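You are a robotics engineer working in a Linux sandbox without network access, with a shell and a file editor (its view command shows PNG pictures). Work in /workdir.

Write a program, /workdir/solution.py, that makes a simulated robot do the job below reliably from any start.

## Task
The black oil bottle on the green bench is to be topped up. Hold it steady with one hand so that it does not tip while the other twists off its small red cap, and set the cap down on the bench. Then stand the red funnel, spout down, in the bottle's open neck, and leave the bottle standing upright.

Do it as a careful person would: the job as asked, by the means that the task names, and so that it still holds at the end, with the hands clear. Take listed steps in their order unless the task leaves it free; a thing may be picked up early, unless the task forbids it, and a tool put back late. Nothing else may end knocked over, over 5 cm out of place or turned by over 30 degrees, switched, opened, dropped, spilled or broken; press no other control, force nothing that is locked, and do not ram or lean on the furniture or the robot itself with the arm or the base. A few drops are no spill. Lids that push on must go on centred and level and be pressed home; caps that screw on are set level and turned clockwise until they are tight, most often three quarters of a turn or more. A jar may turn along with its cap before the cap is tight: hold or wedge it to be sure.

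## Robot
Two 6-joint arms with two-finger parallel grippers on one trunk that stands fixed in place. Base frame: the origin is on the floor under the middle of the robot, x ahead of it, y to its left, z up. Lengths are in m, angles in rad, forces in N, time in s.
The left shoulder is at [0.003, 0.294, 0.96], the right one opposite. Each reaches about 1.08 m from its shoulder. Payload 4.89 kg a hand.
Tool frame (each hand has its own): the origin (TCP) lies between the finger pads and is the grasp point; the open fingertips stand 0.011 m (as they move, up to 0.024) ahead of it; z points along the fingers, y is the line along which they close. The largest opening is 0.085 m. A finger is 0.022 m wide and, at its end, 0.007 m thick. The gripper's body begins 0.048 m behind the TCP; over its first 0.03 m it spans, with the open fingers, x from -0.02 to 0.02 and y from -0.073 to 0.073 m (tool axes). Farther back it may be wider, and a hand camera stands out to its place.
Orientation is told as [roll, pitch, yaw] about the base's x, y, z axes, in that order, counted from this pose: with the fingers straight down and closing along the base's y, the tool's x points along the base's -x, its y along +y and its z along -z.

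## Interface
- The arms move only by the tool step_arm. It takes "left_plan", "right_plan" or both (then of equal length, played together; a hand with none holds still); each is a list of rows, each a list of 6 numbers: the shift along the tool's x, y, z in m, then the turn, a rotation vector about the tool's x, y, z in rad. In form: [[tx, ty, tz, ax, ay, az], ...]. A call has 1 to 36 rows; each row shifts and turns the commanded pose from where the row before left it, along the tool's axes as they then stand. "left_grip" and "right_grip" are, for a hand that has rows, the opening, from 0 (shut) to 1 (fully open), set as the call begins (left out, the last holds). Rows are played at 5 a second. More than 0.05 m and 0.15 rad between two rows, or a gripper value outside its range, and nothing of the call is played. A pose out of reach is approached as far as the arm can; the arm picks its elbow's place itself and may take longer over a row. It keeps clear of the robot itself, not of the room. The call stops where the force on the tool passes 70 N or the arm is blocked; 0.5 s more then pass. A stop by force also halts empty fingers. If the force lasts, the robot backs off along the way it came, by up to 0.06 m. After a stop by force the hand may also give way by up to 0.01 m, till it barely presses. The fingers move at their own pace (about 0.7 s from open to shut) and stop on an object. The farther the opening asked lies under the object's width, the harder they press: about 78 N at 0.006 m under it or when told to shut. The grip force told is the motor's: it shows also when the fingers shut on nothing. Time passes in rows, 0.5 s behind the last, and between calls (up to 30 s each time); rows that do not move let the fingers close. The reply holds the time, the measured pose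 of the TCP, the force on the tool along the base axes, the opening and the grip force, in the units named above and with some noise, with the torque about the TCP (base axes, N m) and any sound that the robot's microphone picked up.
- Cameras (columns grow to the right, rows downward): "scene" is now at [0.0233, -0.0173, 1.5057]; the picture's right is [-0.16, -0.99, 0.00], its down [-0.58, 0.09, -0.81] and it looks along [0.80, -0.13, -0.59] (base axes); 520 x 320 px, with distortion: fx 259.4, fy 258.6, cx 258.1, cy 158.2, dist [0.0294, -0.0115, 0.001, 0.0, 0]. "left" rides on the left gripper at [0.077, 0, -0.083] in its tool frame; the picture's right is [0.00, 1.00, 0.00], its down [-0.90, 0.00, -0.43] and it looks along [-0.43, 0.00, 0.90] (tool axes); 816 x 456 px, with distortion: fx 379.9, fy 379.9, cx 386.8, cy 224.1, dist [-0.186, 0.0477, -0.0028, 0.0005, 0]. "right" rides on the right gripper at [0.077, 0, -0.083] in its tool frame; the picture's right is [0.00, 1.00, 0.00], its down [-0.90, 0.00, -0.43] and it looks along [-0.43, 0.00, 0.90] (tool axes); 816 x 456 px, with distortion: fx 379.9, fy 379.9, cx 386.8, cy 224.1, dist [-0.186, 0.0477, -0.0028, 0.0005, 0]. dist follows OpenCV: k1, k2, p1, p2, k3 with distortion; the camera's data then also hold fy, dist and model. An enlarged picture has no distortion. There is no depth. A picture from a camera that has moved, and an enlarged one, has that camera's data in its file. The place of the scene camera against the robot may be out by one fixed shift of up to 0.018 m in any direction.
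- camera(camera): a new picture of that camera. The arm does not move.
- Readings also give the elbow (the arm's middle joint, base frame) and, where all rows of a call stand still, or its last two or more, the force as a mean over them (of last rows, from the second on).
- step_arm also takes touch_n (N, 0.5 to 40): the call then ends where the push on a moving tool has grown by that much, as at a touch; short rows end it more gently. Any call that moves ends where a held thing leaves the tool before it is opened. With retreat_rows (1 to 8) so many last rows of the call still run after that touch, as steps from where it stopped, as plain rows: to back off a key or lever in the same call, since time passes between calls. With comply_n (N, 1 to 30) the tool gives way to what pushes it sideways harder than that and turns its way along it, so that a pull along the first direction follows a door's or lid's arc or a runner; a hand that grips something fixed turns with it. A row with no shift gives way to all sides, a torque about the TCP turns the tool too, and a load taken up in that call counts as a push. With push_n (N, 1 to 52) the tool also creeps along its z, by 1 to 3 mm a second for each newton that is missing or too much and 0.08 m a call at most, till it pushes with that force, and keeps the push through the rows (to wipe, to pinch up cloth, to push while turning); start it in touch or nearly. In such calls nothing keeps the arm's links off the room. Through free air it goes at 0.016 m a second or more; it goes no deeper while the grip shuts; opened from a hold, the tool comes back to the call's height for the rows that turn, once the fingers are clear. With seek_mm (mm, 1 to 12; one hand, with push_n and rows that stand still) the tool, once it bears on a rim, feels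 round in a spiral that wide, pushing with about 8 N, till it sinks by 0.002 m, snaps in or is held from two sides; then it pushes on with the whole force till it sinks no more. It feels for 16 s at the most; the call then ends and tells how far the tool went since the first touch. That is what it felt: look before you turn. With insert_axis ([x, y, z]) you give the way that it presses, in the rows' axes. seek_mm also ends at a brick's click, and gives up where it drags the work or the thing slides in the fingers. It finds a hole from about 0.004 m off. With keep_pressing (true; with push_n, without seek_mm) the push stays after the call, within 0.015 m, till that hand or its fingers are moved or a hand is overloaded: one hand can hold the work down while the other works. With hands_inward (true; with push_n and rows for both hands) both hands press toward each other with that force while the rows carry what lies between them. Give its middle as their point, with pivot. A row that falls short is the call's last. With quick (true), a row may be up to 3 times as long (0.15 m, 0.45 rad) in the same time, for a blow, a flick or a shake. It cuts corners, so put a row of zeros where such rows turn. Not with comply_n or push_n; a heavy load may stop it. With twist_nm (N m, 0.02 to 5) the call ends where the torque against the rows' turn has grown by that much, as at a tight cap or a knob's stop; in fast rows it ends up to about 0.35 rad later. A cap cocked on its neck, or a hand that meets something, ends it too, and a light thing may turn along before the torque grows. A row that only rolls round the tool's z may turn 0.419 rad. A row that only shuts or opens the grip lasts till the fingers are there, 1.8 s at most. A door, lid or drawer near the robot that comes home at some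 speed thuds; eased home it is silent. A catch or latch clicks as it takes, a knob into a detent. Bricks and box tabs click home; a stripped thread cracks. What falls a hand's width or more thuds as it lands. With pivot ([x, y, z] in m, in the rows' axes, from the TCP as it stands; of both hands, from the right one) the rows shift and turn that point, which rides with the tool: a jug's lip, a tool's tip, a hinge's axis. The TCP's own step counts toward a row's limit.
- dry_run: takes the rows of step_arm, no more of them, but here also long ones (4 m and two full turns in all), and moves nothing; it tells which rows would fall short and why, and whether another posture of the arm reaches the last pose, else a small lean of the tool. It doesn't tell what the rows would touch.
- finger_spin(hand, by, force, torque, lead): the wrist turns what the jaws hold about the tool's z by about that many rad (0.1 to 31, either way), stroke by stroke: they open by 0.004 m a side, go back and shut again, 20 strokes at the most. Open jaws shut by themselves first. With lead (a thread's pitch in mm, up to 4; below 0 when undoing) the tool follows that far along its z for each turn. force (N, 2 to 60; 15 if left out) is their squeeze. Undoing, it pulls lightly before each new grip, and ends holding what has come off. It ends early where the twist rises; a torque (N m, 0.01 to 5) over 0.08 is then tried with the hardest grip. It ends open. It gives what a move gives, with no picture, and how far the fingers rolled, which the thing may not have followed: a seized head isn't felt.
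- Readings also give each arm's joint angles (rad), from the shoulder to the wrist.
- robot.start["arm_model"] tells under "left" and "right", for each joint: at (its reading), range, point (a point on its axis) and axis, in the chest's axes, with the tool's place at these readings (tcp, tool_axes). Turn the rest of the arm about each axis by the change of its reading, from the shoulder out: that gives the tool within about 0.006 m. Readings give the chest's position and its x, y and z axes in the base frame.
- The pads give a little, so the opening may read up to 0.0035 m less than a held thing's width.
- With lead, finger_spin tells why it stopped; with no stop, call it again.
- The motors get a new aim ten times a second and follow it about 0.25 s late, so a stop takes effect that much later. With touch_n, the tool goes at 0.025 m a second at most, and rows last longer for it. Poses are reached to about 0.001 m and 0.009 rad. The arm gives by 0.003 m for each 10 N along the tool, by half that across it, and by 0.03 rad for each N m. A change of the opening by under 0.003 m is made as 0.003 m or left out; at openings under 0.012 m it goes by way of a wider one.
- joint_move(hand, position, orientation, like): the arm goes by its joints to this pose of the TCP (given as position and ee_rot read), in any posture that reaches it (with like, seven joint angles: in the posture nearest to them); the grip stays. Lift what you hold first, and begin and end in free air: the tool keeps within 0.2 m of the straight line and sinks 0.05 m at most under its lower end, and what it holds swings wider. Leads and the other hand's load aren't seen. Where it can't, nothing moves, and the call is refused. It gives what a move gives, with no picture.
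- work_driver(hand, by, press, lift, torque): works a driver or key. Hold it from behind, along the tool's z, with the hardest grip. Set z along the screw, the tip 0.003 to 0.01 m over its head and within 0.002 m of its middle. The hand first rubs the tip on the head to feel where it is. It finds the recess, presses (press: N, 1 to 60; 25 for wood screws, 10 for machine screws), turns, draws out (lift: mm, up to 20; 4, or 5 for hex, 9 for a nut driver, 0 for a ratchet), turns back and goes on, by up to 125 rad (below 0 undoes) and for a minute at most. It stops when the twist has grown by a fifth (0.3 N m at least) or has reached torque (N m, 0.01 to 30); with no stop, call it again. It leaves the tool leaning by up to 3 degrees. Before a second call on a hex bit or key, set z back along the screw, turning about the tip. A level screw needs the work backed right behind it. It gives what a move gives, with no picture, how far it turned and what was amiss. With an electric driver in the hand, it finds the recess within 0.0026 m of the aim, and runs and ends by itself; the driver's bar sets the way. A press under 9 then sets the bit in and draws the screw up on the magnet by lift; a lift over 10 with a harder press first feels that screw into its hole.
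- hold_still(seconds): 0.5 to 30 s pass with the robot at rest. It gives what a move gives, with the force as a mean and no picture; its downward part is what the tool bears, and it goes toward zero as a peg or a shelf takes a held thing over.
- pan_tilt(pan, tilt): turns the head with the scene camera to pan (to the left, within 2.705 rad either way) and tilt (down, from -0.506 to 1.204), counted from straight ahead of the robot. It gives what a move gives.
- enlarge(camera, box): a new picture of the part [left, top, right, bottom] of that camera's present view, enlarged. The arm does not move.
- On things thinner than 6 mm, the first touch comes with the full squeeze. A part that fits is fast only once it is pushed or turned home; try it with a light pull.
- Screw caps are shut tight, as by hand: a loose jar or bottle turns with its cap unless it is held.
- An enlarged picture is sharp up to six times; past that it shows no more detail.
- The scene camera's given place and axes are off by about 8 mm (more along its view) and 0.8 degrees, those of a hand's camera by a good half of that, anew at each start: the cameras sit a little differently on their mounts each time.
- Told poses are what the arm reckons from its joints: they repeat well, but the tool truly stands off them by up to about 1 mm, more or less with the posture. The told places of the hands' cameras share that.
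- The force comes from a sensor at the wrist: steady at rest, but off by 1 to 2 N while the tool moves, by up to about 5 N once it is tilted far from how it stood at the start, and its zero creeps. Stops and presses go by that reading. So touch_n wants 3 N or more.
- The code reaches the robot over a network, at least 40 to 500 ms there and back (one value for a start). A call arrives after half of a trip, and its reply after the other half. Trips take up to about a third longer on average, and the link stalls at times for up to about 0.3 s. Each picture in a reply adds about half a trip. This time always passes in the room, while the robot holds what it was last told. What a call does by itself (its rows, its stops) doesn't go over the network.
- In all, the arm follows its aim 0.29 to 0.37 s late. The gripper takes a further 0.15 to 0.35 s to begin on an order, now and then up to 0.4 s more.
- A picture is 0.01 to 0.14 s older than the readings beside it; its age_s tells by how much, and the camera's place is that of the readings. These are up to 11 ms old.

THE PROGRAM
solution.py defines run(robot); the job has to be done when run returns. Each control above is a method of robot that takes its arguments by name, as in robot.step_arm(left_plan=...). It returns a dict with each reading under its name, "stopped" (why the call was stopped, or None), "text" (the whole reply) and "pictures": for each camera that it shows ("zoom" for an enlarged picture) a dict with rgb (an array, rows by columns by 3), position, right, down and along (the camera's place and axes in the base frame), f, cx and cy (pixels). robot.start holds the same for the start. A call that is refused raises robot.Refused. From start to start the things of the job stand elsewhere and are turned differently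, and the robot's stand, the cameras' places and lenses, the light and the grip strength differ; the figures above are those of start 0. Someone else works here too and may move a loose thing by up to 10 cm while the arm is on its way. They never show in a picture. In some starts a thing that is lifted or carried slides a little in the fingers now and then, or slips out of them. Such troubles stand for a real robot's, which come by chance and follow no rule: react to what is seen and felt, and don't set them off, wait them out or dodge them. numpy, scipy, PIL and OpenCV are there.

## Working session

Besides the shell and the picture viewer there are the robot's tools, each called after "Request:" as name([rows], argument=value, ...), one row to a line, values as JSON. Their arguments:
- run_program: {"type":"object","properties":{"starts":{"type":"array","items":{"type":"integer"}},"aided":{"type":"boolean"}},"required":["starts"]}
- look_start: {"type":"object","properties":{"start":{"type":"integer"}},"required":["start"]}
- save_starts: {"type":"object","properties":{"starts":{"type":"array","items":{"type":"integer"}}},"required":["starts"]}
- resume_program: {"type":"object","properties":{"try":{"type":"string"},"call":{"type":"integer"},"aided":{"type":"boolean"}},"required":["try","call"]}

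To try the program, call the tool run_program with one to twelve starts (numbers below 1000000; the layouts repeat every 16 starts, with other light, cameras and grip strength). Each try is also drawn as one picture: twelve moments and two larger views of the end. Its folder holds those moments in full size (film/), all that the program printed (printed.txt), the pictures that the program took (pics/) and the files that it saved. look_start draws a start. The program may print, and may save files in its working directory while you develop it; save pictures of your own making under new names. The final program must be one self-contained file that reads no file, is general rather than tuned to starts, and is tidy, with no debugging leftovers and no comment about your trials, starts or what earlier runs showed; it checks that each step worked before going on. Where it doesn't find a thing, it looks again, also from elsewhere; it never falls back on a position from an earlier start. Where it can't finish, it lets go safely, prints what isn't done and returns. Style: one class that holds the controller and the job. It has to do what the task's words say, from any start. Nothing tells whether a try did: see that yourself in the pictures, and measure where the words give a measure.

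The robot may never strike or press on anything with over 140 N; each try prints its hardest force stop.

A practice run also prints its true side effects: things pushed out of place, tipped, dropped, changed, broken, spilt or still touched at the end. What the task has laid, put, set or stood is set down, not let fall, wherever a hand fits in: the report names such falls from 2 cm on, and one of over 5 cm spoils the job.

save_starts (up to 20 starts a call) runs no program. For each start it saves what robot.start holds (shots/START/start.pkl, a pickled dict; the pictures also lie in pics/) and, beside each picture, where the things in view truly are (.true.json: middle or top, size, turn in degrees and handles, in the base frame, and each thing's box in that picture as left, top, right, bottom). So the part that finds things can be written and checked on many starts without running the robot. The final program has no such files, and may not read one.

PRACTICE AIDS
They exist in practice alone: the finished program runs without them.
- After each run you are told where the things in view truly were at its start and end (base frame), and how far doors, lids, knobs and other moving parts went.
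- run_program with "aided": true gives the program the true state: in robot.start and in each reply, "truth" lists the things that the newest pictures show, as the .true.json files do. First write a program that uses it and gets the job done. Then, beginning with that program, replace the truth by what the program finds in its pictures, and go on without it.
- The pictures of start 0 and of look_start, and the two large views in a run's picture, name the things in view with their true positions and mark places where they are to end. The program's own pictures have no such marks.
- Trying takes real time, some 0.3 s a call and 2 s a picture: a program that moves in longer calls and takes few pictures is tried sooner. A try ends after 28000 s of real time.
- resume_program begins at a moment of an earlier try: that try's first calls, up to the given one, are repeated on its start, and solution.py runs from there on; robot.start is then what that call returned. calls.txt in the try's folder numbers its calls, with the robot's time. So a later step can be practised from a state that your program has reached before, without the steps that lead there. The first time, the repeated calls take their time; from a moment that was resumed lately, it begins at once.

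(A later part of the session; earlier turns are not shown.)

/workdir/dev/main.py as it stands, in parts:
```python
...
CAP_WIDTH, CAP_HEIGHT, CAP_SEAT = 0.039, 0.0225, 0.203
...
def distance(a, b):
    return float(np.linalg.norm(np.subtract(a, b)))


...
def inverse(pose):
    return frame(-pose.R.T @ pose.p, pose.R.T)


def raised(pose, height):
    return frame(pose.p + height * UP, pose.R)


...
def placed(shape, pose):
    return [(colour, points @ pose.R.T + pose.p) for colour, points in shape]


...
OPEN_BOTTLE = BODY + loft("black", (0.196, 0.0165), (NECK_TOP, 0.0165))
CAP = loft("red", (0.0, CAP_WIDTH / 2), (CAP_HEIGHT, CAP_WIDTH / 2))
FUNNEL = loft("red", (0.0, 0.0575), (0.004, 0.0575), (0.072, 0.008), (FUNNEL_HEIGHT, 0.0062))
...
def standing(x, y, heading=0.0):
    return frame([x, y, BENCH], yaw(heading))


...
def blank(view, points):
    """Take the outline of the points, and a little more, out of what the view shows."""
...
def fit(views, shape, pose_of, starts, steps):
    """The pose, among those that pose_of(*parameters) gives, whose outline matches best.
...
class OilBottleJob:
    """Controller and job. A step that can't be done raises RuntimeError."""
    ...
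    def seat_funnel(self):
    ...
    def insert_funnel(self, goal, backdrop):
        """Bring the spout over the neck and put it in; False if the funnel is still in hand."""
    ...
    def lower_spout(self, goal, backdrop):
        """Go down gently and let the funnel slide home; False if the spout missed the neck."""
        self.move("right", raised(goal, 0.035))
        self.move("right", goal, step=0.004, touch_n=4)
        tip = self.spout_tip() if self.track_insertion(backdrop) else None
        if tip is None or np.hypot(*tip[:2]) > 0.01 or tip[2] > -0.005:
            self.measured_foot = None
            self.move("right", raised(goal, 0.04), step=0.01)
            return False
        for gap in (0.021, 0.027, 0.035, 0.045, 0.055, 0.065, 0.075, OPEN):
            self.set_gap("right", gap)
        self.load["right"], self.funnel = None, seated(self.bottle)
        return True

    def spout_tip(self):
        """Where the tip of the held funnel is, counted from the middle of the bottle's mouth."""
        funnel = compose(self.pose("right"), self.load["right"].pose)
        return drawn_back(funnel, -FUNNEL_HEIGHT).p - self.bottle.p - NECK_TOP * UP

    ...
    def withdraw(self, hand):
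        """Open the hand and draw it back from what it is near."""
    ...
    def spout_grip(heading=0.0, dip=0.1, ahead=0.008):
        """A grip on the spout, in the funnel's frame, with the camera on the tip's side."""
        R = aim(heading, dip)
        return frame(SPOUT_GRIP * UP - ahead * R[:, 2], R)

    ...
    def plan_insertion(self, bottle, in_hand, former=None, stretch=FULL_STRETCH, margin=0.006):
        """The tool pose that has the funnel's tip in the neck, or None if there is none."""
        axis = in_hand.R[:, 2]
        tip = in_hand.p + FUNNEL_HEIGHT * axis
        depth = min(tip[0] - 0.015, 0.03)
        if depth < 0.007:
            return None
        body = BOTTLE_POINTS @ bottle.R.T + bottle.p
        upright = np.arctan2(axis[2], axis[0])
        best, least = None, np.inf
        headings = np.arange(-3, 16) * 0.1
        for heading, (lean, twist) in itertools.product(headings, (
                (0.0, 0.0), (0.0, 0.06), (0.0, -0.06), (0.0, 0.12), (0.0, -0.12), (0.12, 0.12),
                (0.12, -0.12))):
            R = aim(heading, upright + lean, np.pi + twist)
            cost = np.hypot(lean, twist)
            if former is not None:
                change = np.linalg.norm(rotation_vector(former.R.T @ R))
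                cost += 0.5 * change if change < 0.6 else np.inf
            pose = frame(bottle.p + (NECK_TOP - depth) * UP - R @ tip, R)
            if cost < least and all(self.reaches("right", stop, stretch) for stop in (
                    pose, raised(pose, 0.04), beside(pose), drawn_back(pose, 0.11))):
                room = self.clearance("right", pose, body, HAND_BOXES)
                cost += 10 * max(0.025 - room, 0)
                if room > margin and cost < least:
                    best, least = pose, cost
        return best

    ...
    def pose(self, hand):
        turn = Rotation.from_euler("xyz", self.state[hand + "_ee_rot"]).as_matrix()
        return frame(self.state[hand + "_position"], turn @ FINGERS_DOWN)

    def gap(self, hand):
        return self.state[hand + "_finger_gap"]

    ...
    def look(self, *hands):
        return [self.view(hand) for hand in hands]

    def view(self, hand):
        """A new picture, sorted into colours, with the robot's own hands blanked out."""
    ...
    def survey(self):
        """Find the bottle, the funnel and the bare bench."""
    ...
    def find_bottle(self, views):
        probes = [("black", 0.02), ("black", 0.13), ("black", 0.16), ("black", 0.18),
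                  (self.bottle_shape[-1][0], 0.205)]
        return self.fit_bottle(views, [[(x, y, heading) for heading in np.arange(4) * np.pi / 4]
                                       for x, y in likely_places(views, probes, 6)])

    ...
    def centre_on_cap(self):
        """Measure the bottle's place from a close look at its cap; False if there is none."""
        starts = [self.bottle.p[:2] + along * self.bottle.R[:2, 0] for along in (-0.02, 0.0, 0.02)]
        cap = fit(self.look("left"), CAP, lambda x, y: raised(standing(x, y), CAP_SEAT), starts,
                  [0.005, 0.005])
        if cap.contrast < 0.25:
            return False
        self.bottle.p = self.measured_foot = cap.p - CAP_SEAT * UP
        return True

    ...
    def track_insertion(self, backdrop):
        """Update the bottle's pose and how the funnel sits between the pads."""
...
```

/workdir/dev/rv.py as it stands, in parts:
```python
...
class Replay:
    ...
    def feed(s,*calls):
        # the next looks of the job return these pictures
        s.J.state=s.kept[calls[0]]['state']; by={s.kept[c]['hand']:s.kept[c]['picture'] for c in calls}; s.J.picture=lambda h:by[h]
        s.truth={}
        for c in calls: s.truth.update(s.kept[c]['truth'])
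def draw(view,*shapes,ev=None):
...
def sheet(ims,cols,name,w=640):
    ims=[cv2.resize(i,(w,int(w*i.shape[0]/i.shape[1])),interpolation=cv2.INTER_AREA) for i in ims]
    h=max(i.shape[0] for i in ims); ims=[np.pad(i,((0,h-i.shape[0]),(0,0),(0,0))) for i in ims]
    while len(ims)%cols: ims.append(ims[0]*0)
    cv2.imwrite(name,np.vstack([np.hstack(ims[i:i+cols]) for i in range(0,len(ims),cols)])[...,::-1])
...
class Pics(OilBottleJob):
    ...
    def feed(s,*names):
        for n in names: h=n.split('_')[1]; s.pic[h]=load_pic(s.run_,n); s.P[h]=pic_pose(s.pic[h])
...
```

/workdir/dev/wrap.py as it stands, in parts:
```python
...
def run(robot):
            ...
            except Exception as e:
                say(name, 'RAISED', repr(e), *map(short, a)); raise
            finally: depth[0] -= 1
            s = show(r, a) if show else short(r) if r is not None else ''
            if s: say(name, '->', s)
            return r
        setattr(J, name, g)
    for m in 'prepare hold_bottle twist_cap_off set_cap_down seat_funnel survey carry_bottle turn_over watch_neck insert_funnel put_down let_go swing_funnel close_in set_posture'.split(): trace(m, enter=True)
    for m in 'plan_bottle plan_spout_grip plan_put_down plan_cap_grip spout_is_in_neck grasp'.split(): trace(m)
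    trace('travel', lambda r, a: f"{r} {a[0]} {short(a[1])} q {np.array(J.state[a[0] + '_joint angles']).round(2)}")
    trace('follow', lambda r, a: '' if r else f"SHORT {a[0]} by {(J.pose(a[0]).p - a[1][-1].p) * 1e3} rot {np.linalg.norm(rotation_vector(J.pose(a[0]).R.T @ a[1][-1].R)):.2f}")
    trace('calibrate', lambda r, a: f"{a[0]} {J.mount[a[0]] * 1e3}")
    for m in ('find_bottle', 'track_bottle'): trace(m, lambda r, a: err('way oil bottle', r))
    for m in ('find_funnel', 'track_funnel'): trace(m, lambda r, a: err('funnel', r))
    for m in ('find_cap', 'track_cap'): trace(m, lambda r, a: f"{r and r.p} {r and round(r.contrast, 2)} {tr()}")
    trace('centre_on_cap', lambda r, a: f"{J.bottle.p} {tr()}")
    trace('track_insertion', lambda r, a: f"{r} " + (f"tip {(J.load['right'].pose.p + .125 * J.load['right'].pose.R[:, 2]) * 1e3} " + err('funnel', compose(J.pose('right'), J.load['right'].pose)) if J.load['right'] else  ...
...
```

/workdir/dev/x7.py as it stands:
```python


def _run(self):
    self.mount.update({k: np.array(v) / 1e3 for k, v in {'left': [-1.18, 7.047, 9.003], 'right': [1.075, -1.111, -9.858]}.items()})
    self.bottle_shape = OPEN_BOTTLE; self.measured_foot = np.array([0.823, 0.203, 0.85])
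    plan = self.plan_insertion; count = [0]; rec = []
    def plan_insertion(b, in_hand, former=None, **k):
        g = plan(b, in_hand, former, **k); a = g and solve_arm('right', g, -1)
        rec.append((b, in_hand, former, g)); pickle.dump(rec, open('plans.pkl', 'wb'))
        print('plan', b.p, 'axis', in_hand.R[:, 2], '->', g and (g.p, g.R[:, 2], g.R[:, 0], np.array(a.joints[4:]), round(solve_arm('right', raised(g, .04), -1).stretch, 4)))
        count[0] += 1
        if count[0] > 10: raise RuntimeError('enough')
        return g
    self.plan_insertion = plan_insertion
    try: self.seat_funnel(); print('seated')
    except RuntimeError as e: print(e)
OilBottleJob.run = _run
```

View /tmp/a.png

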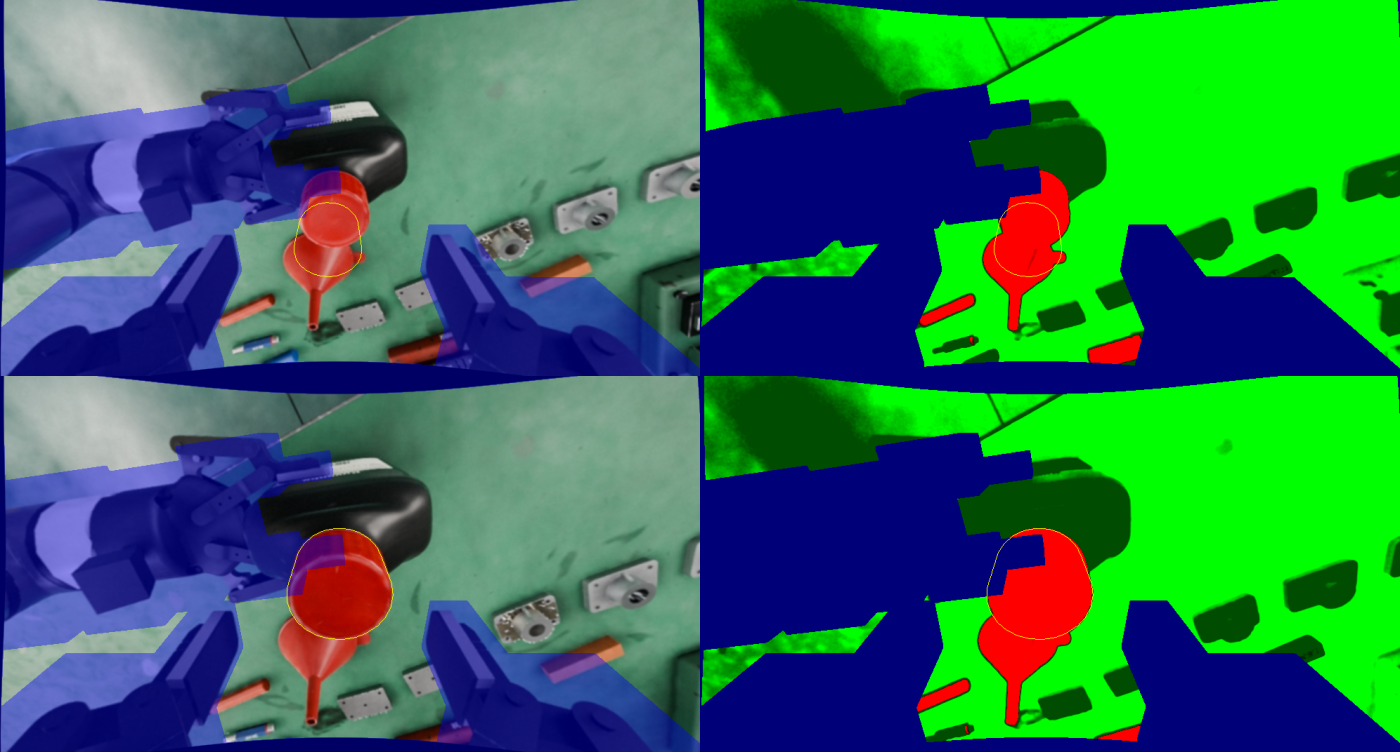

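```bash
cd /workdir && cat > dev/t16.py <<'EOF'
# offline: centre_on_cap with the funnel blanked / the other hand not blanked
import sys,glob,re; sys.path.insert(0,'dev')
import main
from rv import *
res={k:[] for k in ('now','funnel','both','hand')}
for d in sorted(glob.glob('runs/03[3458]_*')+glob.glob('runs/04[35]_*')):
    try: R=Replay(d[5:])
    except Exception: continue
    T=open(d+'/log.txt').read(); J=R.J
    ms=list(re.finditer(r'(?m)^ *(\d+) .*centre_on_cap -> \[ *(\S+) +(\S+)',T))[:2]
    if len(ms)<2: continue
    f=re.findall(r'find_funnel -> \[ *(\S+) +(\S+)',T[:ms[0].start()])[-1]; funnel=standing(float(f[0]),float(f[1]))
    ref=np.array([float(ms[1][2]),float(ms[1][3])])
    for i,m in enumerate(ms):
        for k in res:
            R.feed(int(m[1])); hb=J.hand_boxes
            if k in('both','hand'): J.hand_boxes=lambda h:[]
            v=J.view('left'); J.hand_boxes=hb
            if k in('funnel','both'):
                for _,p in placed(FUNNEL,funnel): blank(v,p)
            ax=J.pose('right').R[:2,2]
            cap=fit([v],CAP,lambda x,y:raised(standing(x,y),CAP_SEAT),[ref+[.002,.003]+a*ax for a in(-.02,0,.02)],[.005,.005])
            res[k].append((round(float(cap.contrast),2),round(distance(cap.p[:2],ref)*1e3,1),d[5:],i))
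for k,v in res.items():
    print(k,len(v),'low',sorted(v)[:4]); print('   err',sorted(v,key=lambda r:-r[1])[:4],np.median([r[1] for r in v]))
EOF
python3 dev/t16.py
```

```text
now 124 low [(0.26, 23.7, '038_start138', 0), (0.69, 0.4, '038_start138', 1), (0.7, 0.4, '033_start106', 1), (0.71, 0.5, '034_start122', 1)]
   err [(0.26, 23.7, '038_start138', 0), (0.97, 1.4, '035_start135', 0), (0.97, 1.2, '033_start105', 0), (0.99, 1.2, '035_start124', 0)] 0.5
funnel 124 low [(0.93, 0.1, '038_start138', 1), (0.93, 0.3, '043_start144', 1), (0.94, 0.3, '038_start147', 1), (0.94, 0.5, '045_start169', 1)]
   err [(0.97, 1.4, '035_start135', 0), (0.96, 1.3, '033_start106', 1), (0.97, 1.2, '033_start105', 0), (0.99, 1.2, '035_start124', 0)] 0.5
both 124 low [(0.93, 0.3, '043_start144', 1), (0.94, 0.3, '038_start147', 1), (0.94, 0.5, '045_start169', 1), (0.94, 0.6, '038_start138', 1)]
   err [(0.97, 1.4, '035_start135', 0), (0.97, 1.3, '038_start137', 0), (0.99, 1.2, '035_start124', 0), (0.97, 1.2, '035_start125', 0)] 0.5
hand 124 low [(0.73, 0.7, '038_start138', 1), (0.76, 0.2, '043_start154', 1), (0.76, 0.4, '033_start106', 1), (0.76, 0.4, '034_start122', 1)]
   err [(0.97, 1.4, '035_start135', 0), (0.97, 1.3, '038_start137', 0), (0.99, 1.2, '035_start124', 0), (0.97, 1.2, '035_start125', 0)] 0.5
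```

```bash
cd /workdir && python3 - <<'EOF'
s = open('dev/main.py').read()
old = '''        cap = fit(self.look("left"), CAP, lambda x, y: raised(standing(x, y), CAP_SEAT), starts,
                  [0.005, 0.005])
        if cap.contrast < 0.25:
'''
new = '''        view = self.view("left")
        for _, piece in placed(FUNNEL, self.funnel):
            blank(view, piece)
        cap = fit([view], CAP, lambda x, y: raised(standing(x, y), CAP_SEAT), starts, [0.005] * 2)
        if cap.contrast < 0.35:
'''
assert old in s
s = s.replace(old, new)
open('dev/main.py','w').write(s)
EOF
awk 'length>100{print FILENAME": "FNR}' dev/main.py
sed -i 's/plan_cap_grip spout_is_in_neck grasp/plan_cap_grip lower_spout grasp/' dev/wrap.py
(python3 dev/fake.py 0 25 move > /tmp/f1.txt &  python3 dev/fake.py 0 25 drop > /tmp/f2.txt; wait); cat /tmp/f1.txt /tmp/f2.txt | cut -c1-300
cat dev/main.py dev/x7.py dev/wrap.py > solution.py
```

```text
Counter({'Done: the cap is on the bench and the funnel stands in the upright bottle.': 25, 'skewed': 4}) [162.6  239.68 254.6 ]
2 E 0.75 b [0.852 0.301] -147 f [ 0.911 -0.111] | Not done: stand the funnel in the neck (the funnel is out of reach). | ['funnel dropped at [0.931 0.102] [ 0.339  0.861 -0.38 ]'] b [0.832 0.241]
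3 E 0.75 b [0.843 0.296] 30 f [ 0.843 -0.187] | Not done: stand the funnel in the neck (the funnel is out of reach). | ['funnel dropped at [ 0.952 -0.116] [-0.361  0.852 -0.38 ]'] b [0.823 0.236]
Counter({'Done: the cap is on the bench and the funnel stands in the upright bottle.': 23, 'skewed': 4, 'Not done: stand the funnel in the neck (the funnel is out of reach).': 2}) [190.   213.92 227.2 ]
```

Request:
resume_program(try="044_start169", call=51)

```text
start 169: the program ran to its end; ended at 159 s after 42 calls; force stops 0; side effects: none; picture: runs/047_start169/film.png
truly, at the start (base frame, m): way oil bottle middle [0.843, 0.122, 0.961], turned 42.0 degrees; funnel middle [0.899, -0.243, 0.912], turned 127.0 degrees
truly, at the end (base frame, m): way oil bottle middle [0.824, 0.203, 0.961], turned 64.0 degrees; funnel middle [0.817, 0.196, 1.078], turned -138.0 degrees
plan [0.823 0.203 0.85 ] axis [ 0.995  0.    -0.1  ] -> (array([0.815, 0.204, 1.087]), array([0.99 , 0.099, 0.1  ]), array([ 0.105, -0.05 , -0.993]), array([ 0.111, -2.159,  3.015]), np.float64(0.8051))
plan [0.823 0.203 0.85 ] axis [ 0.995 -0.    -0.097] -> (array([0.818, 0.205, 1.088]), array([0.99 , 0.099, 0.097]), array([ 0.103, -0.05 , -0.993]), array([ 0.094, -2.157,  3.017]), np.float64(0.8075))
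plan [0.823 0.203 0.85 ] axis [ 0.996  0.    -0.095] -> (array([0.817, 0.204, 1.087]), array([0.991, 0.099, 0.095]), array([ 0.1  , -0.05 , -0.994]), array([ 0.091, -2.158,  3.018]), np.float64(0.8072))
seated
```

View /workdir/runs/047_start169/film.png

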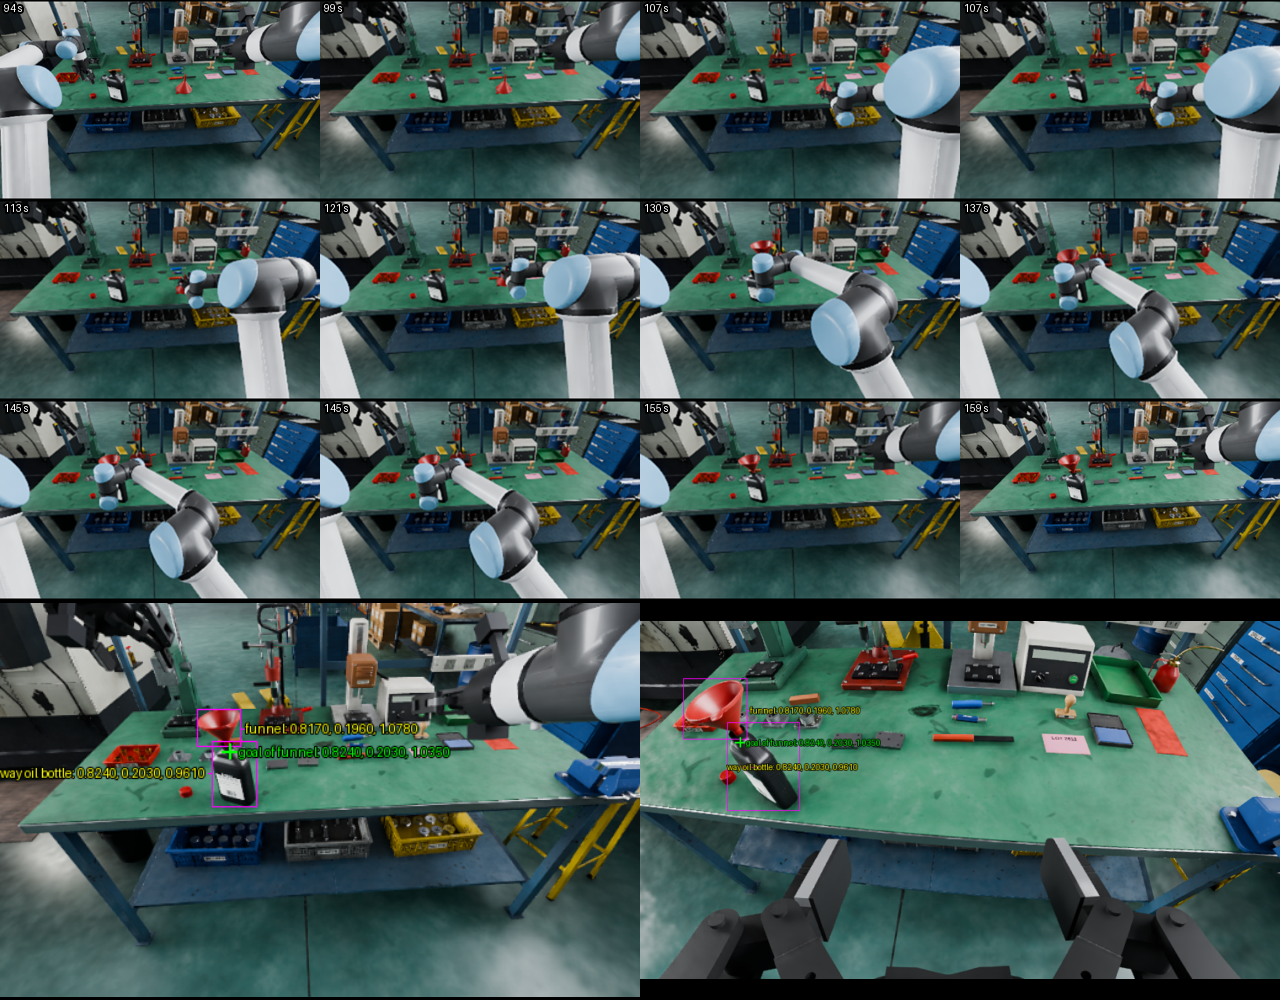

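```bash
cd /workdir && tail -32 runs/047_start169/log.txt | cut -c1-200; sed -n 80,112p runs/044_start167/calls.txt | cut -c1-150
```

```text
 12  114.8   watch_neck [0.815 0.204 1.087] hd 6 dip -6
 15  118.5   watch_neck -> ..
 15  118.5   turn_over [0.815 0.204 1.087] hd 6 dip -6
 15  118.5    plan_put_down -> [ 0.899 -0.147  0.94 ] hd -0 dip 6
 18  126.4    travel -> True right [ 0.899 -0.147  1.02 ] hd -0 dip 6 q [ 0.22  0.73  0.    1.18  0.24 -1.79  2.56]
 18  126.4   turn_over -> True
 18  126.4   insert_funnel [0.815 0.204 1.087] hd 6 dip -6 ..
 20  129.5    travel -> True right [0.815 0.124 1.127] hd 6 dip -6 q [ 0.61  0.85  0.    0.82  0.21 -2.08  3.03]
 21  129.5     track_bottle -> [0.823 0.203 0.85 ] c=0.65/0.65
 21  129.5    track_insertion -> True tip [34.162  0.     1.909] [0.82  0.13  1.218] c=0.00/0.00
 23  131.4    travel -> True right [0.818 0.205 1.128] hd 6 dip -6 q [ 0.69  1.11  0.    0.31 -0.03 -2.15  3.02]
 24  131.4     track_bottle -> [0.823 0.203 0.85 ] c=0.60/0.66
 24  131.4    track_insertion -> True tip [35.555 -0.     2.927] [0.823 0.21  1.219] c=0.00/0.00
 26  135.3      . step_arm right  [0.817 0.204 1.088] gap 0.0181 66.0 F [0.8, 1.1, 1.6]  
 27  135.3      track_bottle -> [0.823 0.203 0.85 ] c=0.55/0.60
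 27  135.3     track_insertion -> True tip [34.706 -0.     2.589] [0.822 0.21  1.178] c=0.00/0.00
 28  137.1     . step_arm right grip 21 [0.817 0.204 1.088] gap 0.0211 0.5 F [0.7, 1.2, 1.5]  
 29  138.4     . step_arm right grip 27 [0.817 0.204 1.087] gap 0.0272 0.3 F [0.8, 1.1, 1.8]  
 30  139.6     . step_arm right grip 35 [0.817 0.204 1.087] gap 0.0351 0.8 F [0.8, 1.2, 1.6]  
 31  140.9     . step_arm right grip 45 [0.817 0.204 1.087] gap 0.0456 1.0 F [1.0, 1.2, 1.6]  
 32  142.3     . step_arm right grip 55 [0.817 0.204 1.087] gap 0.0556 0.4 F [0.7, 1.0, 1.5]  
 33  143.6     . step_arm right grip 65 [0.817 0.204 1.087] gap 0.0657 0.2 F [0.9, 1.3, 1.9]  
 34  145.0     . step_arm right grip 75 [0.817 0.204 1.087] gap 0.0756 0.1 F [0.7, 1.2, 1.7]  
 35  146.4     . step_arm right grip 85 [0.817 0.204 1.087] gap 0.0853 0.0 F [0.9, 1.2, 1.9]  
 35  146.4    lower_spout -> True
 35  146.4   insert_funnel -> True
 36  148.3   survey
 38  154.9    travel -> True right [ 0.488 -0.246  1.294] hd 6 dip 27 q [ 0.09 -0.24  0.    1.5  -0.79 -1.56 -0.  ]
 40  158.6    travel -> True left [0.552 0.24  1.351] hd -6 dip 68 q [ 0.09 -0.08  0.    1.25  1.54  1.57 -0.  ]
 42  158.6    find_bottle -> [0.823 0.203 0.85 ] c=0.55/0.55
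 42  158.6    find_funnel -> [0.814 0.206 1.141] c=0.78/0.90
 42  158.6  END 
80 154.0 s step_arm
81 154.3 s dry_run
82 156.3 s step_arm
83 156.6 s camera
84 158.8 s step_arm
85 159.1 s dry_run
86 164.9 s step_arm
87 165.2 s dry_run
88 168.4 s step_arm
89 168.8 s camera
90 169.3 s dry_run
91 172.4 s step_arm
92 172.8 s dry_run
93 177.6 s step_arm
94 179.2 s step_arm
95 181.2 s step_arm
96 181.6 s dry_run
97 184.7 s step_arm
98 185.0 s dry_run
99 187.0 s step_arm
100 187.2 s camera
101 187.7 s camera
102 191.0 s dry_run
103 195.2 s step_arm
104 195.5 s camera
105 196.1 s dry_run
106 199.4 s step_arm
107 199.7 s camera
108 200.2 s camera
109 203.5 s dry_run
110 207.7 s step_arm
111 208.0 s camera
112 208.5 s dry_run
```

```bash
cd /workdir && cp dev/main.py dev/main_v7.py && python3 - <<'EOF'
s = open('dev/main.py').read()
old = '''        tip = self.spout_tip() if self.track_insertion(backdrop) else None
        if tip is None or np.hypot(*tip[:2]) > 0.01 or tip[2] > -0.005:
'''
new = '''        arrived = self.pose("right").p[2] < goal.p[2] + 0.003
        tip = self.spout_tip() if self.track_insertion(backdrop) else None
        if tip is None or np.hypot(*tip[:2]) > 0.01 or (tip[2] > -0.005 and not arrived):
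'''
assert old in s
s = s.replace(old, new)
s = s.replace("if depth < 0.007:", "if depth < -0.02:")
open('dev/main.py','w').write(s)
EOF
cat > dev/x8.py <<'EOF'


def _run(self):
    self.mount.update({k: np.array(v) / 1e3 for k, v in {'left': [-5.969,-6.117,7.898], 'right': [-0.904,0.4,-3.33]}.items()})
    self.bottle_shape = OPEN_BOTTLE; self.measured_foot = np.array([0.779, 0.287, 0.85])
    v = self.view('left'); self.find_bottle([v]); print(self.bottle.p)
    self.load['right'] = SimpleNamespace(shape=FUNNEL, pose=inverse(self.spout_grip()), rest=None)
    goal = self.plan_insertion(self.bottle, self.load['right'].pose)
    print(self.insert_funnel(goal, np.zeros(v.seen.shape, bool)))
    self.withdraw('right'); self.survey()
OilBottleJob.run = _run
EOF
cat dev/main.py dev/x8.py dev/wrap.py > solution.py; grep -n "bottle" runs/044_start167/*.txt | head -5 | cut -c1-250
```

```text
(no output)
```

Request:
resume_program(try="044_start167", call=88)

```text
start 167: the program ran to its end; ended at 185 s after 11 calls; force stops 0; side effects: none; picture: runs/048_start167/film.png
truly, at the start (base frame, m): way oil bottle middle [0.879, 0.368, 0.961], turned 21.0 degrees; funnel middle [0.824, -0.22, 0.912], turned 157.0 degrees
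truly, at the end (base frame, m): way oil bottle middle [0.779, 0.287, 0.961], turned 21.0 degrees; funnel middle [0.913, 0.203, 0.912], turned -102.0 degrees
[0.779 0.287 0.85 ]
False
```

```bash
cd /workdir && cut -c1-220 runs/048_start167/log.txt; cat > dev/t17.py <<'EOF'
import sys,re; sys.path.insert(0,'dev')
import main
from rv import *
run=sys.argv[1]
R=Replay(run); J=R.J
last=[]; f0=main.fit
def fit(*a): r=f0(*a); last.append(r); return r
main.fit=fit
J.load['right']=SimpleNamespace(pose=inverse(J.spout_grip())); J.track_bottle=lambda v:True; J.bottle=standing(.779,.287)
ims=[]
for c in map(int,sys.argv[2:]):
    R.feed(c); v=R.view(c); J.track_insertion(np.zeros(v.seen.shape,bool)); f=last[-1]; print(f.p,f.contrast,f.cover,J.gap('right'))
    ims+=[draw(v,placed(FUNNEL,f)), np.clip(v.rgb,0,255).astype(np.uint8)]
sheet(ims,2,'/tmp/a.png',w=800)
EOF
python3 dev/t17.py 048_start167 1
```

```text
  1  168.4  find_bottle -> [0.779 0.287 0.85 ] c=0.63/0.63
  1  168.4  insert_funnel [0.778 0.279 1.087] hd 69 dip -6 ..
  3  171.1   travel -> True right [0.778 0.199 1.127] hd 69 dip -6 q [ 0.38  0.88  0.    0.76  0.22 -0.75 -2.98]
  4  171.1    track_bottle -> [0.779 0.287 0.85 ] c=0.63/0.64
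  4  171.1   track_insertion -> True tip [ 22.082  -0.    -16.682] [0.796 0.23  1.218] c=0.00/0.00
  4  171.1  insert_funnel -> False
  5  173.9  . step_arm right grip 85 [0.779 0.199 1.127] gap 0.0853 0.1 F [-1.2, 0.7, -3.7]  
  5  173.9  survey
  7  181.4   travel -> True right [ 0.488 -0.246  1.294] hd 6 dip 27 q [ 0.07 -0.24  0.    1.5  -0.79 -1.54 -0.01]
  9  183.7   travel -> True left [0.552 0.24  1.351] hd -6 dip 68 q [ 0.09 -0.09  0.    1.25  1.54  1.57 -0.01]
 11  183.7   find_bottle -> [0.779 0.287 0.85 ] c=0.70/0.72
 11  183.7   find_funnel -> [0.917 0.209 0.85 ] c=0.79/0.82
 11  183.7  END 
[0.795 0.231 1.218] 0.7396835380469867 0.9199344296998615 0.0168
```

View /tmp/a.png

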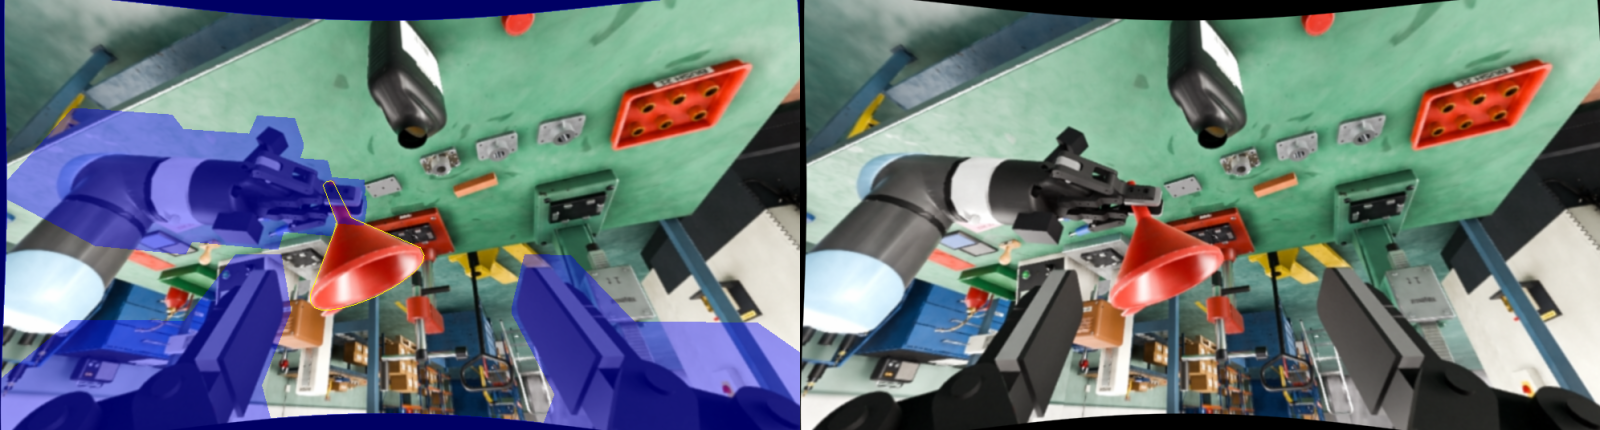

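```bash
cd /workdir && for d in runs/0[234]*; do [ -f $d/log.txt ] && grep -q "insert_funnel -> False" $d/log.txt && { echo "== $d"; grep -B3 -A8 "insert_funnel -> False" $d/log.txt | grep -v "track_bottle" | cut -c1-190 | head -12; }; done 2>/dev/null | head -130
```

```text
== runs/020_start1
 68  120.2    travel -> True right [0.769 0.174 1.131] hd 86 dip -12 q [ 0.3   0.89  0.    0.84  0.7  -0.43 -2.64]
 70  120.2    track_funnel_in_hand -> True tip [22.82  -0.    -9.747] [0.769 0.174 1.23 ] c=0.00 err radial -0.1 axial -0.0 tilt 178/178
 70  120.2   insert_funnel -> False
 70  120.2   put_down right
 70  120.2    plan_put_down -> [ 0.794 -0.052  0.94 ] hd 8 dip 6
 73  130.9    travel -> True right [ 0.794 -0.052  0.97 ] hd 8 dip 6 q [ 0.37  0.65  0.    1.47  0.46 -1.8   0.02]
 74  132.1     . step_arm right  [ 0.795 -0.053  0.967] gap 0.016 60.5 F [-3.9, 1.8, 6.5] stopped in row 3 (right hand): the force on the tool changed by as much as was asked; the commanded 
 74  132.1    follow -> SHORT right by [ 1.  -0.4 47.8] rot 0.01
 75  133.6    . step_arm right grip 24 [ 0.795 -0.053  0.967] gap 0.0246 0.1 F [-3.6, 1.8, 5.2]  way[0.768,0.174,0.961]t0 lid[0.769,0.335,0.861]t0 fun[0.785,-0.064,0.912]t0
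 76  135.6    . step_arm right grip 85 [ 0.795 -0.053  0.967] gap 0.085 0.0 F [-3.8, 2.0, 5.2]  way[0.768,0.174,0.961]t0 lid[0.769,0.335,0.861]t0 fun[0.785,-0.064,0.912]t0
 76  135.6   put_down -> True
== runs/020_start2
 94  167.8    travel -> True right [0.763 0.054 1.121] hd 69 dip -6 q [ 0.18  0.64  0.    1.2   0.47 -0.56 -2.97]
 96  167.8    track_funnel_in_hand -> True tip [24.581  0.    14.509] [0.77  0.07  1.224] c=0.00 err radial 0.0 axial 12.4 tilt 180/180
 96  167.8   insert_funnel -> False
 96  167.8   put_down right
 96  167.8    plan_put_down -> [ 0.775 -0.455  0.94 ] hd 0 dip 6
 99  178.3    travel -> True right [ 0.775 -0.455  0.97 ] hd 0 dip 6 q [-0.36  0.41  0.    1.87  0.61 -1.21 -0.04]
100  181.2     . step_arm right  [ 0.775 -0.455  0.939] gap 0.0179 70.6 F [-1.3, 0.2, 0.4] stopped in row 10 (right hand): the force on the tool changed by as much as was asked; the commande
100  181.2    follow -> SHORT right by [ 0.8 -0.1 19.8] rot 0.00
101  182.7    . step_arm right grip 26 [ 0.775 -0.455  0.939] gap 0.0265 0.1 F [-1.4, 0.1, -0.9]  way[0.795,0.134,0.961]t0 lid[0.796,0.294,0.861]t0 fun[0.786,-0.446,0.912]t0
102  184.7    . step_arm right grip 85 [ 0.775 -0.455  0.939] gap 0.0851 0.0 F [-1.3, 0.2, -0.7]  way[0.795,0.134,0.961]t0 lid[0.796,0.294,0.861]t0 fun[0.786,-0.446,0.912]t0
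102  184.7   put_down -> True
--
== runs/020_start3
 83  130.5    travel -> True left [0.727 0.298 1.237] hd -33 dip 63 q [-0.13  0.18  0.    1.29  1.85  1.27 -0.64]
 86  138.3    travel -> True right [0.786 0.155 1.121] hd 57 dip -6 q [ 0.37  0.76  0.    1.    0.3  -0.93 -3.01]
 88  138.3    track_funnel_in_hand -> False tip [14.151 -0.     8.71 ] [0.798 0.164 1.233] c=0.00 err radial 12.6 axial 13.1 tilt 176/175
 88  138.3   insert_funnel -> False
 88  138.3   put_down right
 88  138.3    plan_put_down -> [ 0.846 -0.234  0.94 ] hd 15 dip 6
 90  145.1    travel -> True right [ 0.846 -0.234  0.97 ] hd 15 dip 6 q [-0.02  0.59  0.    1.58  0.5  -1.3  -0.03]
 91  146.8     . step_arm right  [ 0.846 -0.234  0.957] gap 0.016 64.3 F [2.2, -6.3, 0.9] stopped in row 6 (right hand): the force on the tool changed by as much as was asked; the commanded 
 91  146.8    follow -> SHORT right by [-0.9  0.  37. ] rot 0.01
 92  148.1    . step_arm right grip 24 [ 0.846 -0.234  0.957] gap 0.0243 0.1 F [1.7, -6.6, 0.3]  way[0.833,0.229,0.961]t0 lid[0.814,0.409,0.861]t0 fun[0.83,-0.236,0.912]t0
 93  149.9    . step_arm right grip 85 [ 0.846 -0.234  0.957] gap 0.0848 0.2 F [1.9, -6.5, 0.3]  way[0.833,0.229,0.961]t0 lid[0.814,0.409,0.861]t0 fun[0.83,-0.236,0.912]t0
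 93  149.9   put_down -> True
== runs/020_start4
 86  147.0    travel -> True right [0.712 0.242 1.121] hd 74 dip -6 q [ 0.45  0.82  0.    0.88  0.29 -0.72 -2.97]
 88  147.0    track_funnel_in_hand -> True tip [25.191  0.    12.502] [0.721 0.255 1.224] c=0.00 err radial 8.5 axial 7.3 tilt 177/177
 88  147.0   insert_funnel -> False
 88  147.0   put_down right
 88  147.0    plan_put_down -> [ 0.756 -0.254  0.939] hd 15 dip 6
 90  155.7    travel -> True right [ 0.756 -0.254  0.969] hd 15 dip 6 q [-0.06  0.41  0.    1.88  0.62 -1.25 -0.04]
 91  157.7     . step_arm right  [ 0.757 -0.254  0.953] gap 0.0167 69.7 F [-1.0, 3.7, -3.3] stopped in row 6 (right hand): the force on the tool changed by as much as was asked; the commande
 91  157.7    follow -> SHORT right by [ 1.4 -0.2 33.6] rot 0.00
 92  159.1    . step_arm right grip 25 [ 0.756 -0.255  0.953] gap 0.0251 0.1 F [-1.3, 4.2, -3.4]  way[0.729,0.322,0.961]t0 lid[0.772,0.503,0.861]t0 fun[0.752,-0.263,0.912]t0
 93  161.0    . step_arm right grip 85 [ 0.756 -0.255  0.953] gap 0.0853 0.0 F [-1.2, 3.2, -3.0]  way[0.729,0.322,0.961]t0 lid[0.772,0.503,0.861]t0 fun[0.752,-0.263,0.912]t0
 93  161.0   put_down -> True
== runs/020_start7
 86  156.2    travel -> True right [0.743 0.22  1.121] hd 63 dip -6 q [ 0.45  0.79  0.    0.94  0.29 -0.92 -3.  ]
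 88  156.2    track_funnel_in_hand -> True tip [23.85  -0.    14.078] [0.756 0.231 1.226] c=0.00 err radial 11.0 axial 13.4 tilt 176/176
 88  156.2   insert_funnel -> False
 88  156.2   put_down right
 88  156.2    plan_put_down -> [ 0.827 -0.084  0.94 ] hd 8 dip 5
 90  164.8    travel -> True right [ 0.827 -0.084  0.97 ] hd 8 dip 5 q [ 0.3   0.67  0.    1.43  0.44 -1.74  0.01]
 91  166.1     . step_arm right  [ 0.826 -0.085  0.97 ] gap 0.0156 79.0 F [-2.4, 2.1, 4.7] stopped in row 3 (right hand): the force on the tool changed by as much as was asked; the commanded
 91  166.1    follow -> SHORT right by [-1.1 -0.5 50.1] rot 0.00
 92  167.6    . step_arm right grip 24 [ 0.826 -0.085  0.97 ] gap 0.024 0.1 F [-2.3, 2.2, 4.2]  way[0.777,0.295,0.961]t0 lid[0.777,0.475,0.861]t0 fun[0.824,-0.079,0.912]t0
 93  169.7    . step_arm right grip 85 [ 0.826 -0.085  0.97 ] gap 0.0852 0.1 F [-2.4, 2.2, 4.3]  way[0.777,0.295,0.961]t0 lid[0.777,0.475,0.861]t0 fun[0.824,-0.079,0.912]t0
 93  169.7   put_down -> True
--
== runs/023_start11
 97  165.7    travel -> True right [0.766 0.042 1.119] hd 69 dip -6 q [ 0.16  0.63  0.    1.23  0.49 -0.54 -2.97]
 98  165.7    track_insertion -> True tip [ 23.359  -0.    -47.649] [0.767 0.055 1.201] c=0.00/0.00 err radial -1.0 axial 0.5 tilt 152/152
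 98  165.7   insert_funnel -> False
 98  165.7   put_down right
 98  165.7    plan_put_down -> [ 0.828 -0.495  0.939] hd -15 dip 5
100  171.1    travel -> True right [ 0.828 -0.495  1.02 ] hd -15 dip 5 q [-0.28  0.46  0.    1.64  0.43 -1.56 -2.53]
102  176.8    travel -> True right [ 0.828 -0.495  0.984] hd -15 dip 5 q [-0.27  0.51  0.    1.67  0.52 -1.57 -0.01]
103  179.4     . step_arm right  [ 0.827 -0.494  0.959] gap 0.0144 58.7 F [-0.1, 4.7, -0.4] stopped in row 9 (right hand): the force on the tool changed by as much as was asked way[0.797,0.1
103  179.4    follow -> SHORT right by [-0.9  0.3 39.8] rot 0.01
104  180.7    . step_arm right grip 22 [ 0.827 -0.494  0.959] gap 0.022 0.0 F [-0.2, 5.4, -0.6]  way[0.797,0.124,0.961]t0 lid[0.796,0.282,0.861]t0 fun[0.829,-0.484,0.912]t0
105  182.6    . step_arm right grip 85 [ 0.827 -0.494  0.959] gap 0.0852 0.1 F [-0.3, 5.6, -0.3]  way[0.797,0.124,0.961]t0 lid[0.796,0.282,0.861]t0 fun[0.829,-0.484,0.912]t0
== runs/031_start15
 91  153.2    travel -> True right [0.728 0.227 1.119] hd 63 dip -6 q [ 0.47  0.76  0.    1.    0.32 -0.94 -3.01]
 92  153.2    track_insertion -> True tip [ 41.677   0.    -15.98 ] [0.729 0.226 1.2  ] c=0.00/0.00 err radial -1.5 axial -1.7 tilt 174/173
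 92  153.2   insert_funnel -> False
 92  153.2   put_down right
 92  153.2    plan_put_down -> [ 0.862 -0.427  0.94 ] hd -8 dip 6
 94  158.9    travel -> True right [ 0.862 -0.427  1.02 ] hd -8 dip 6 q [-0.2   0.52  0.    1.54  0.39 -1.51 -2.56]
 96  164.6    travel -> True right [ 0.862 -0.427  0.985] hd -8 dip 6 q [-0.2   0.56  0.    1.57  0.46 -1.5  -0.01]
 97  168.1     . step_arm right  [ 0.862 -0.427  0.938] gap 0.0184 75.9 F [3.0, -1.3, -0.4] stopped in row 14 (right hand): the force on the tool changed by as much as was asked way[0.769,0.
 97  168.1    follow -> SHORT right by [ 0.1  0.1 18.7] rot 0.01
 98  169.5    . step_arm right grip 26 [ 0.862 -0.427  0.938] gap 0.0268 0.1 F [3.0, -1.3, -0.3]  way[0.769,0.306,0.961]t0 lid[0.768,0.486,0.861]t0 fun[0.865,-0.428,0.912]t0
 99  171.2    . step_arm right grip 85 [ 0.862 -0.427  0.938] gap 0.0847 0.0 F [3.0, -1.7, 0.0]  way[0.769,0.306,0.961]t0 lid[0.768,0.486,0.861]t0 fun[0.865,-0.428,0.912]t0
== runs/033_start105
 91  154.9    travel -> True right [0.735 0.194 1.119] hd 6 dip -6 q [ 0.75  0.86  0.    0.83  0.24 -2.22  3.01]
 92  154.9    track_insertion -> True tip [  3.343   0.    -41.279] [0.797 0.205 1.18 ] c=0.00/0.00
 92  154.9   insert_funnel -> False
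 92  154.9   put_down right
 92  154.9    plan_put_down -> [ 0.898 -0.252  0.939] hd 0 dip 5
 94  160.1      . step_arm right  [ 0.899 -0.252  1.022] gap 0.0 48.9 F [1.2, 0.8, -2.8] stopped in row 20 (right hand): the held thing left the tool 
 94  160.1     follow -> SHORT right by [1.3 0.1 2. ] rot 0.00
 94  160.1    travel -> False right [ 0.898 -0.252  1.02 ] hd 0 dip 5 q [ 0.06  0.65  0.    1.33  0.32 -1.62  2.55]
 95  161.3    . step_arm right grip 8 [ 0.899 -0.252  1.022] gap 0.008 0.1 F [1.3, 1.1, -2.7]  
 96  163.0    . step_arm right grip 85 [ 0.899 -0.252  1.022] gap 0.0852 0.1 F [1.6, 1.1, -2.6]  
 96  163.0   put_down -> False
== runs/033_start109
102  155.9    travel -> True right [0.697 0.09  1.119] hd 0 dip -6 q [ 0.7   0.61  0.    1.25  0.42 -2.27  3.  ]
103  155.9    track_insertion -> True tip [6.249 0.    7.246] [0.705 0.098 1.239] c=0.00/0.00
103  155.9   insert_funnel -> False
103  155.9   put_down right
103  155.9    plan_put_down -> [ 0.878 -0.119  0.94 ] hd 15 dip 6
105  160.0    travel -> True right [ 0.878 -0.119  1.02 ] hd 15 dip 6 q [ 0.18  0.67  0.    1.29  0.29 -1.49  2.55]
107  164.6      . step_arm right  [ 0.878 -0.119  0.991] gap 0.0 50.6 F [0.4, 1.7, -1.8] stopped in row 20 (right hand): the held thing left the tool 
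107  164.6     follow -> SHORT right by [ 0.2 -0.1  6.6] rot 0.51
107  164.6    travel -> False right [ 0.878 -0.119  0.985] hd 15 dip 6 q [ 0.18  0.7   0.    1.32  0.34 -1.49  0.5 ]
108  165.9    . step_arm right grip 8 [ 0.878 -0.119  0.991] gap 0.0082 0.1 F [0.2, 1.8, -1.7]  
109  168.0    . step_arm right grip 85 [ 0.878 -0.119  0.991] gap 0.085 0.0 F [0.4, 1.7, -1.8]  
== runs/034_start112
 71  116.3    travel -> True right [0.78  0.047 1.119] hd 80 dip -6 q [ 0.14  0.75  0.    1.03  0.53 -0.33 -2.83]
 72  116.3    track_insertion -> True tip [ 18.461   0.    -43.46 ] [0.788 0.091 1.187] c=0.00/0.00
 72  116.3   insert_funnel -> False
 72  116.3   put_down right
 72  116.3    plan_put_down -> [ 0.852 -0.217  0.939] hd 0 dip 6
 74  120.6    travel -> True right [ 0.852 -0.217  1.02 ] hd 0 dip 6 q [ 0.12  0.57  0.    1.46  0.36 -1.69 -2.41]
 76  125.9    travel -> True right [ 0.852 -0.217  0.984] hd 0 dip 6 q [ 0.12  0.61  0.    1.49  0.44 -1.69  0.01]
 77  127.7     . step_arm right  [ 0.853 -0.216  0.97 ] gap 0.0131 57.1 F [1.2, -0.6, 1.6] stopped in row 6 (right hand): the force on the tool changed by as much as was asked 
 77  127.7    follow -> SHORT right by [ 1.2    0.405 50.6  ] rot 0.01
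 78  129.3    . step_arm right grip 21 [ 0.853 -0.216  0.97 ] gap 0.0212 0.1 F [0.8, -1.0, 0.8]  
 79  131.2    . step_arm right grip 85 [ 0.853 -0.216  0.97 ] gap 0.0849 0.0 F [0.8, -0.9, 0.8]  
== runs/034_start113
 65  107.5      . step_arm right  [ 0.832 -0.17   1.022] gap 0.0 63.3 F [0.5, -1.7, -1.4] stopped in row 1 (right hand): the held thing left the tool 
 65  107.5     follow -> SHORT right by [  78.908 -258.517  -97.095] rot 1.38
 65  107.5    travel -> False right [0.753 0.089 1.119] hd 80 dip -6 q [ 0.14  0.54  0.    1.51  0.39 -1.56 -2.51]
 65  107.5   insert_funnel -> False
 65  107.5   put_down right
 66  108.8    . step_arm right grip 8 [ 0.832 -0.17   1.022] gap 0.008 0.1 F [0.9, -1.6, -1.8]  
```

```bash
cd /workdir && cp dev/main_v7.py dev/main.py && cat > dev/x8.py <<'EOF'


def _run(self):
    self.mount.update({k: np.array(v) / 1e3 for k, v in {'left': [-5.969,-6.117,7.898], 'right': [-0.904,0.4,-3.33]}.items()})
    self.bottle_shape = OPEN_BOTTLE; self.measured_foot = np.array([0.779, 0.287, 0.85])
    try: self.seat_funnel(); print('seated')
    except RuntimeError as e: print(e)
OilBottleJob.run = _run
EOF
cat dev/main.py dev/x8.py dev/wrap.py > solution.py
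```

```text
(no output)
```

Request:
resume_program(try="044_start167", call=99)

```text
start 167: the program ran to its end; ended at 257 s after 44 calls; force stops 0; side effects: none; picture: runs/049_start167/film.png
truly, at the start (base frame, m): way oil bottle middle [0.879, 0.368, 0.961], turned 21.0 degrees; funnel middle [0.824, -0.22, 0.912], turned 157.0 degrees
truly, at the end (base frame, m): way oil bottle middle [0.779, 0.287, 0.961], turned 21.0 degrees; funnel middle [0.788, 0.287, 1.077], turned 1.0 degrees
truly, parts that move: tapping fixture toggle clamp turns from 0 (shut) to 85 (open) degrees: 85 at the start, 85 to 85 on the way, 85 at the end; tapping fixture clamp arm turns from 0 (shut) to 85 (open) degrees: 85 at the start, 85 to 85 on the way, 85 at the end
seated
```

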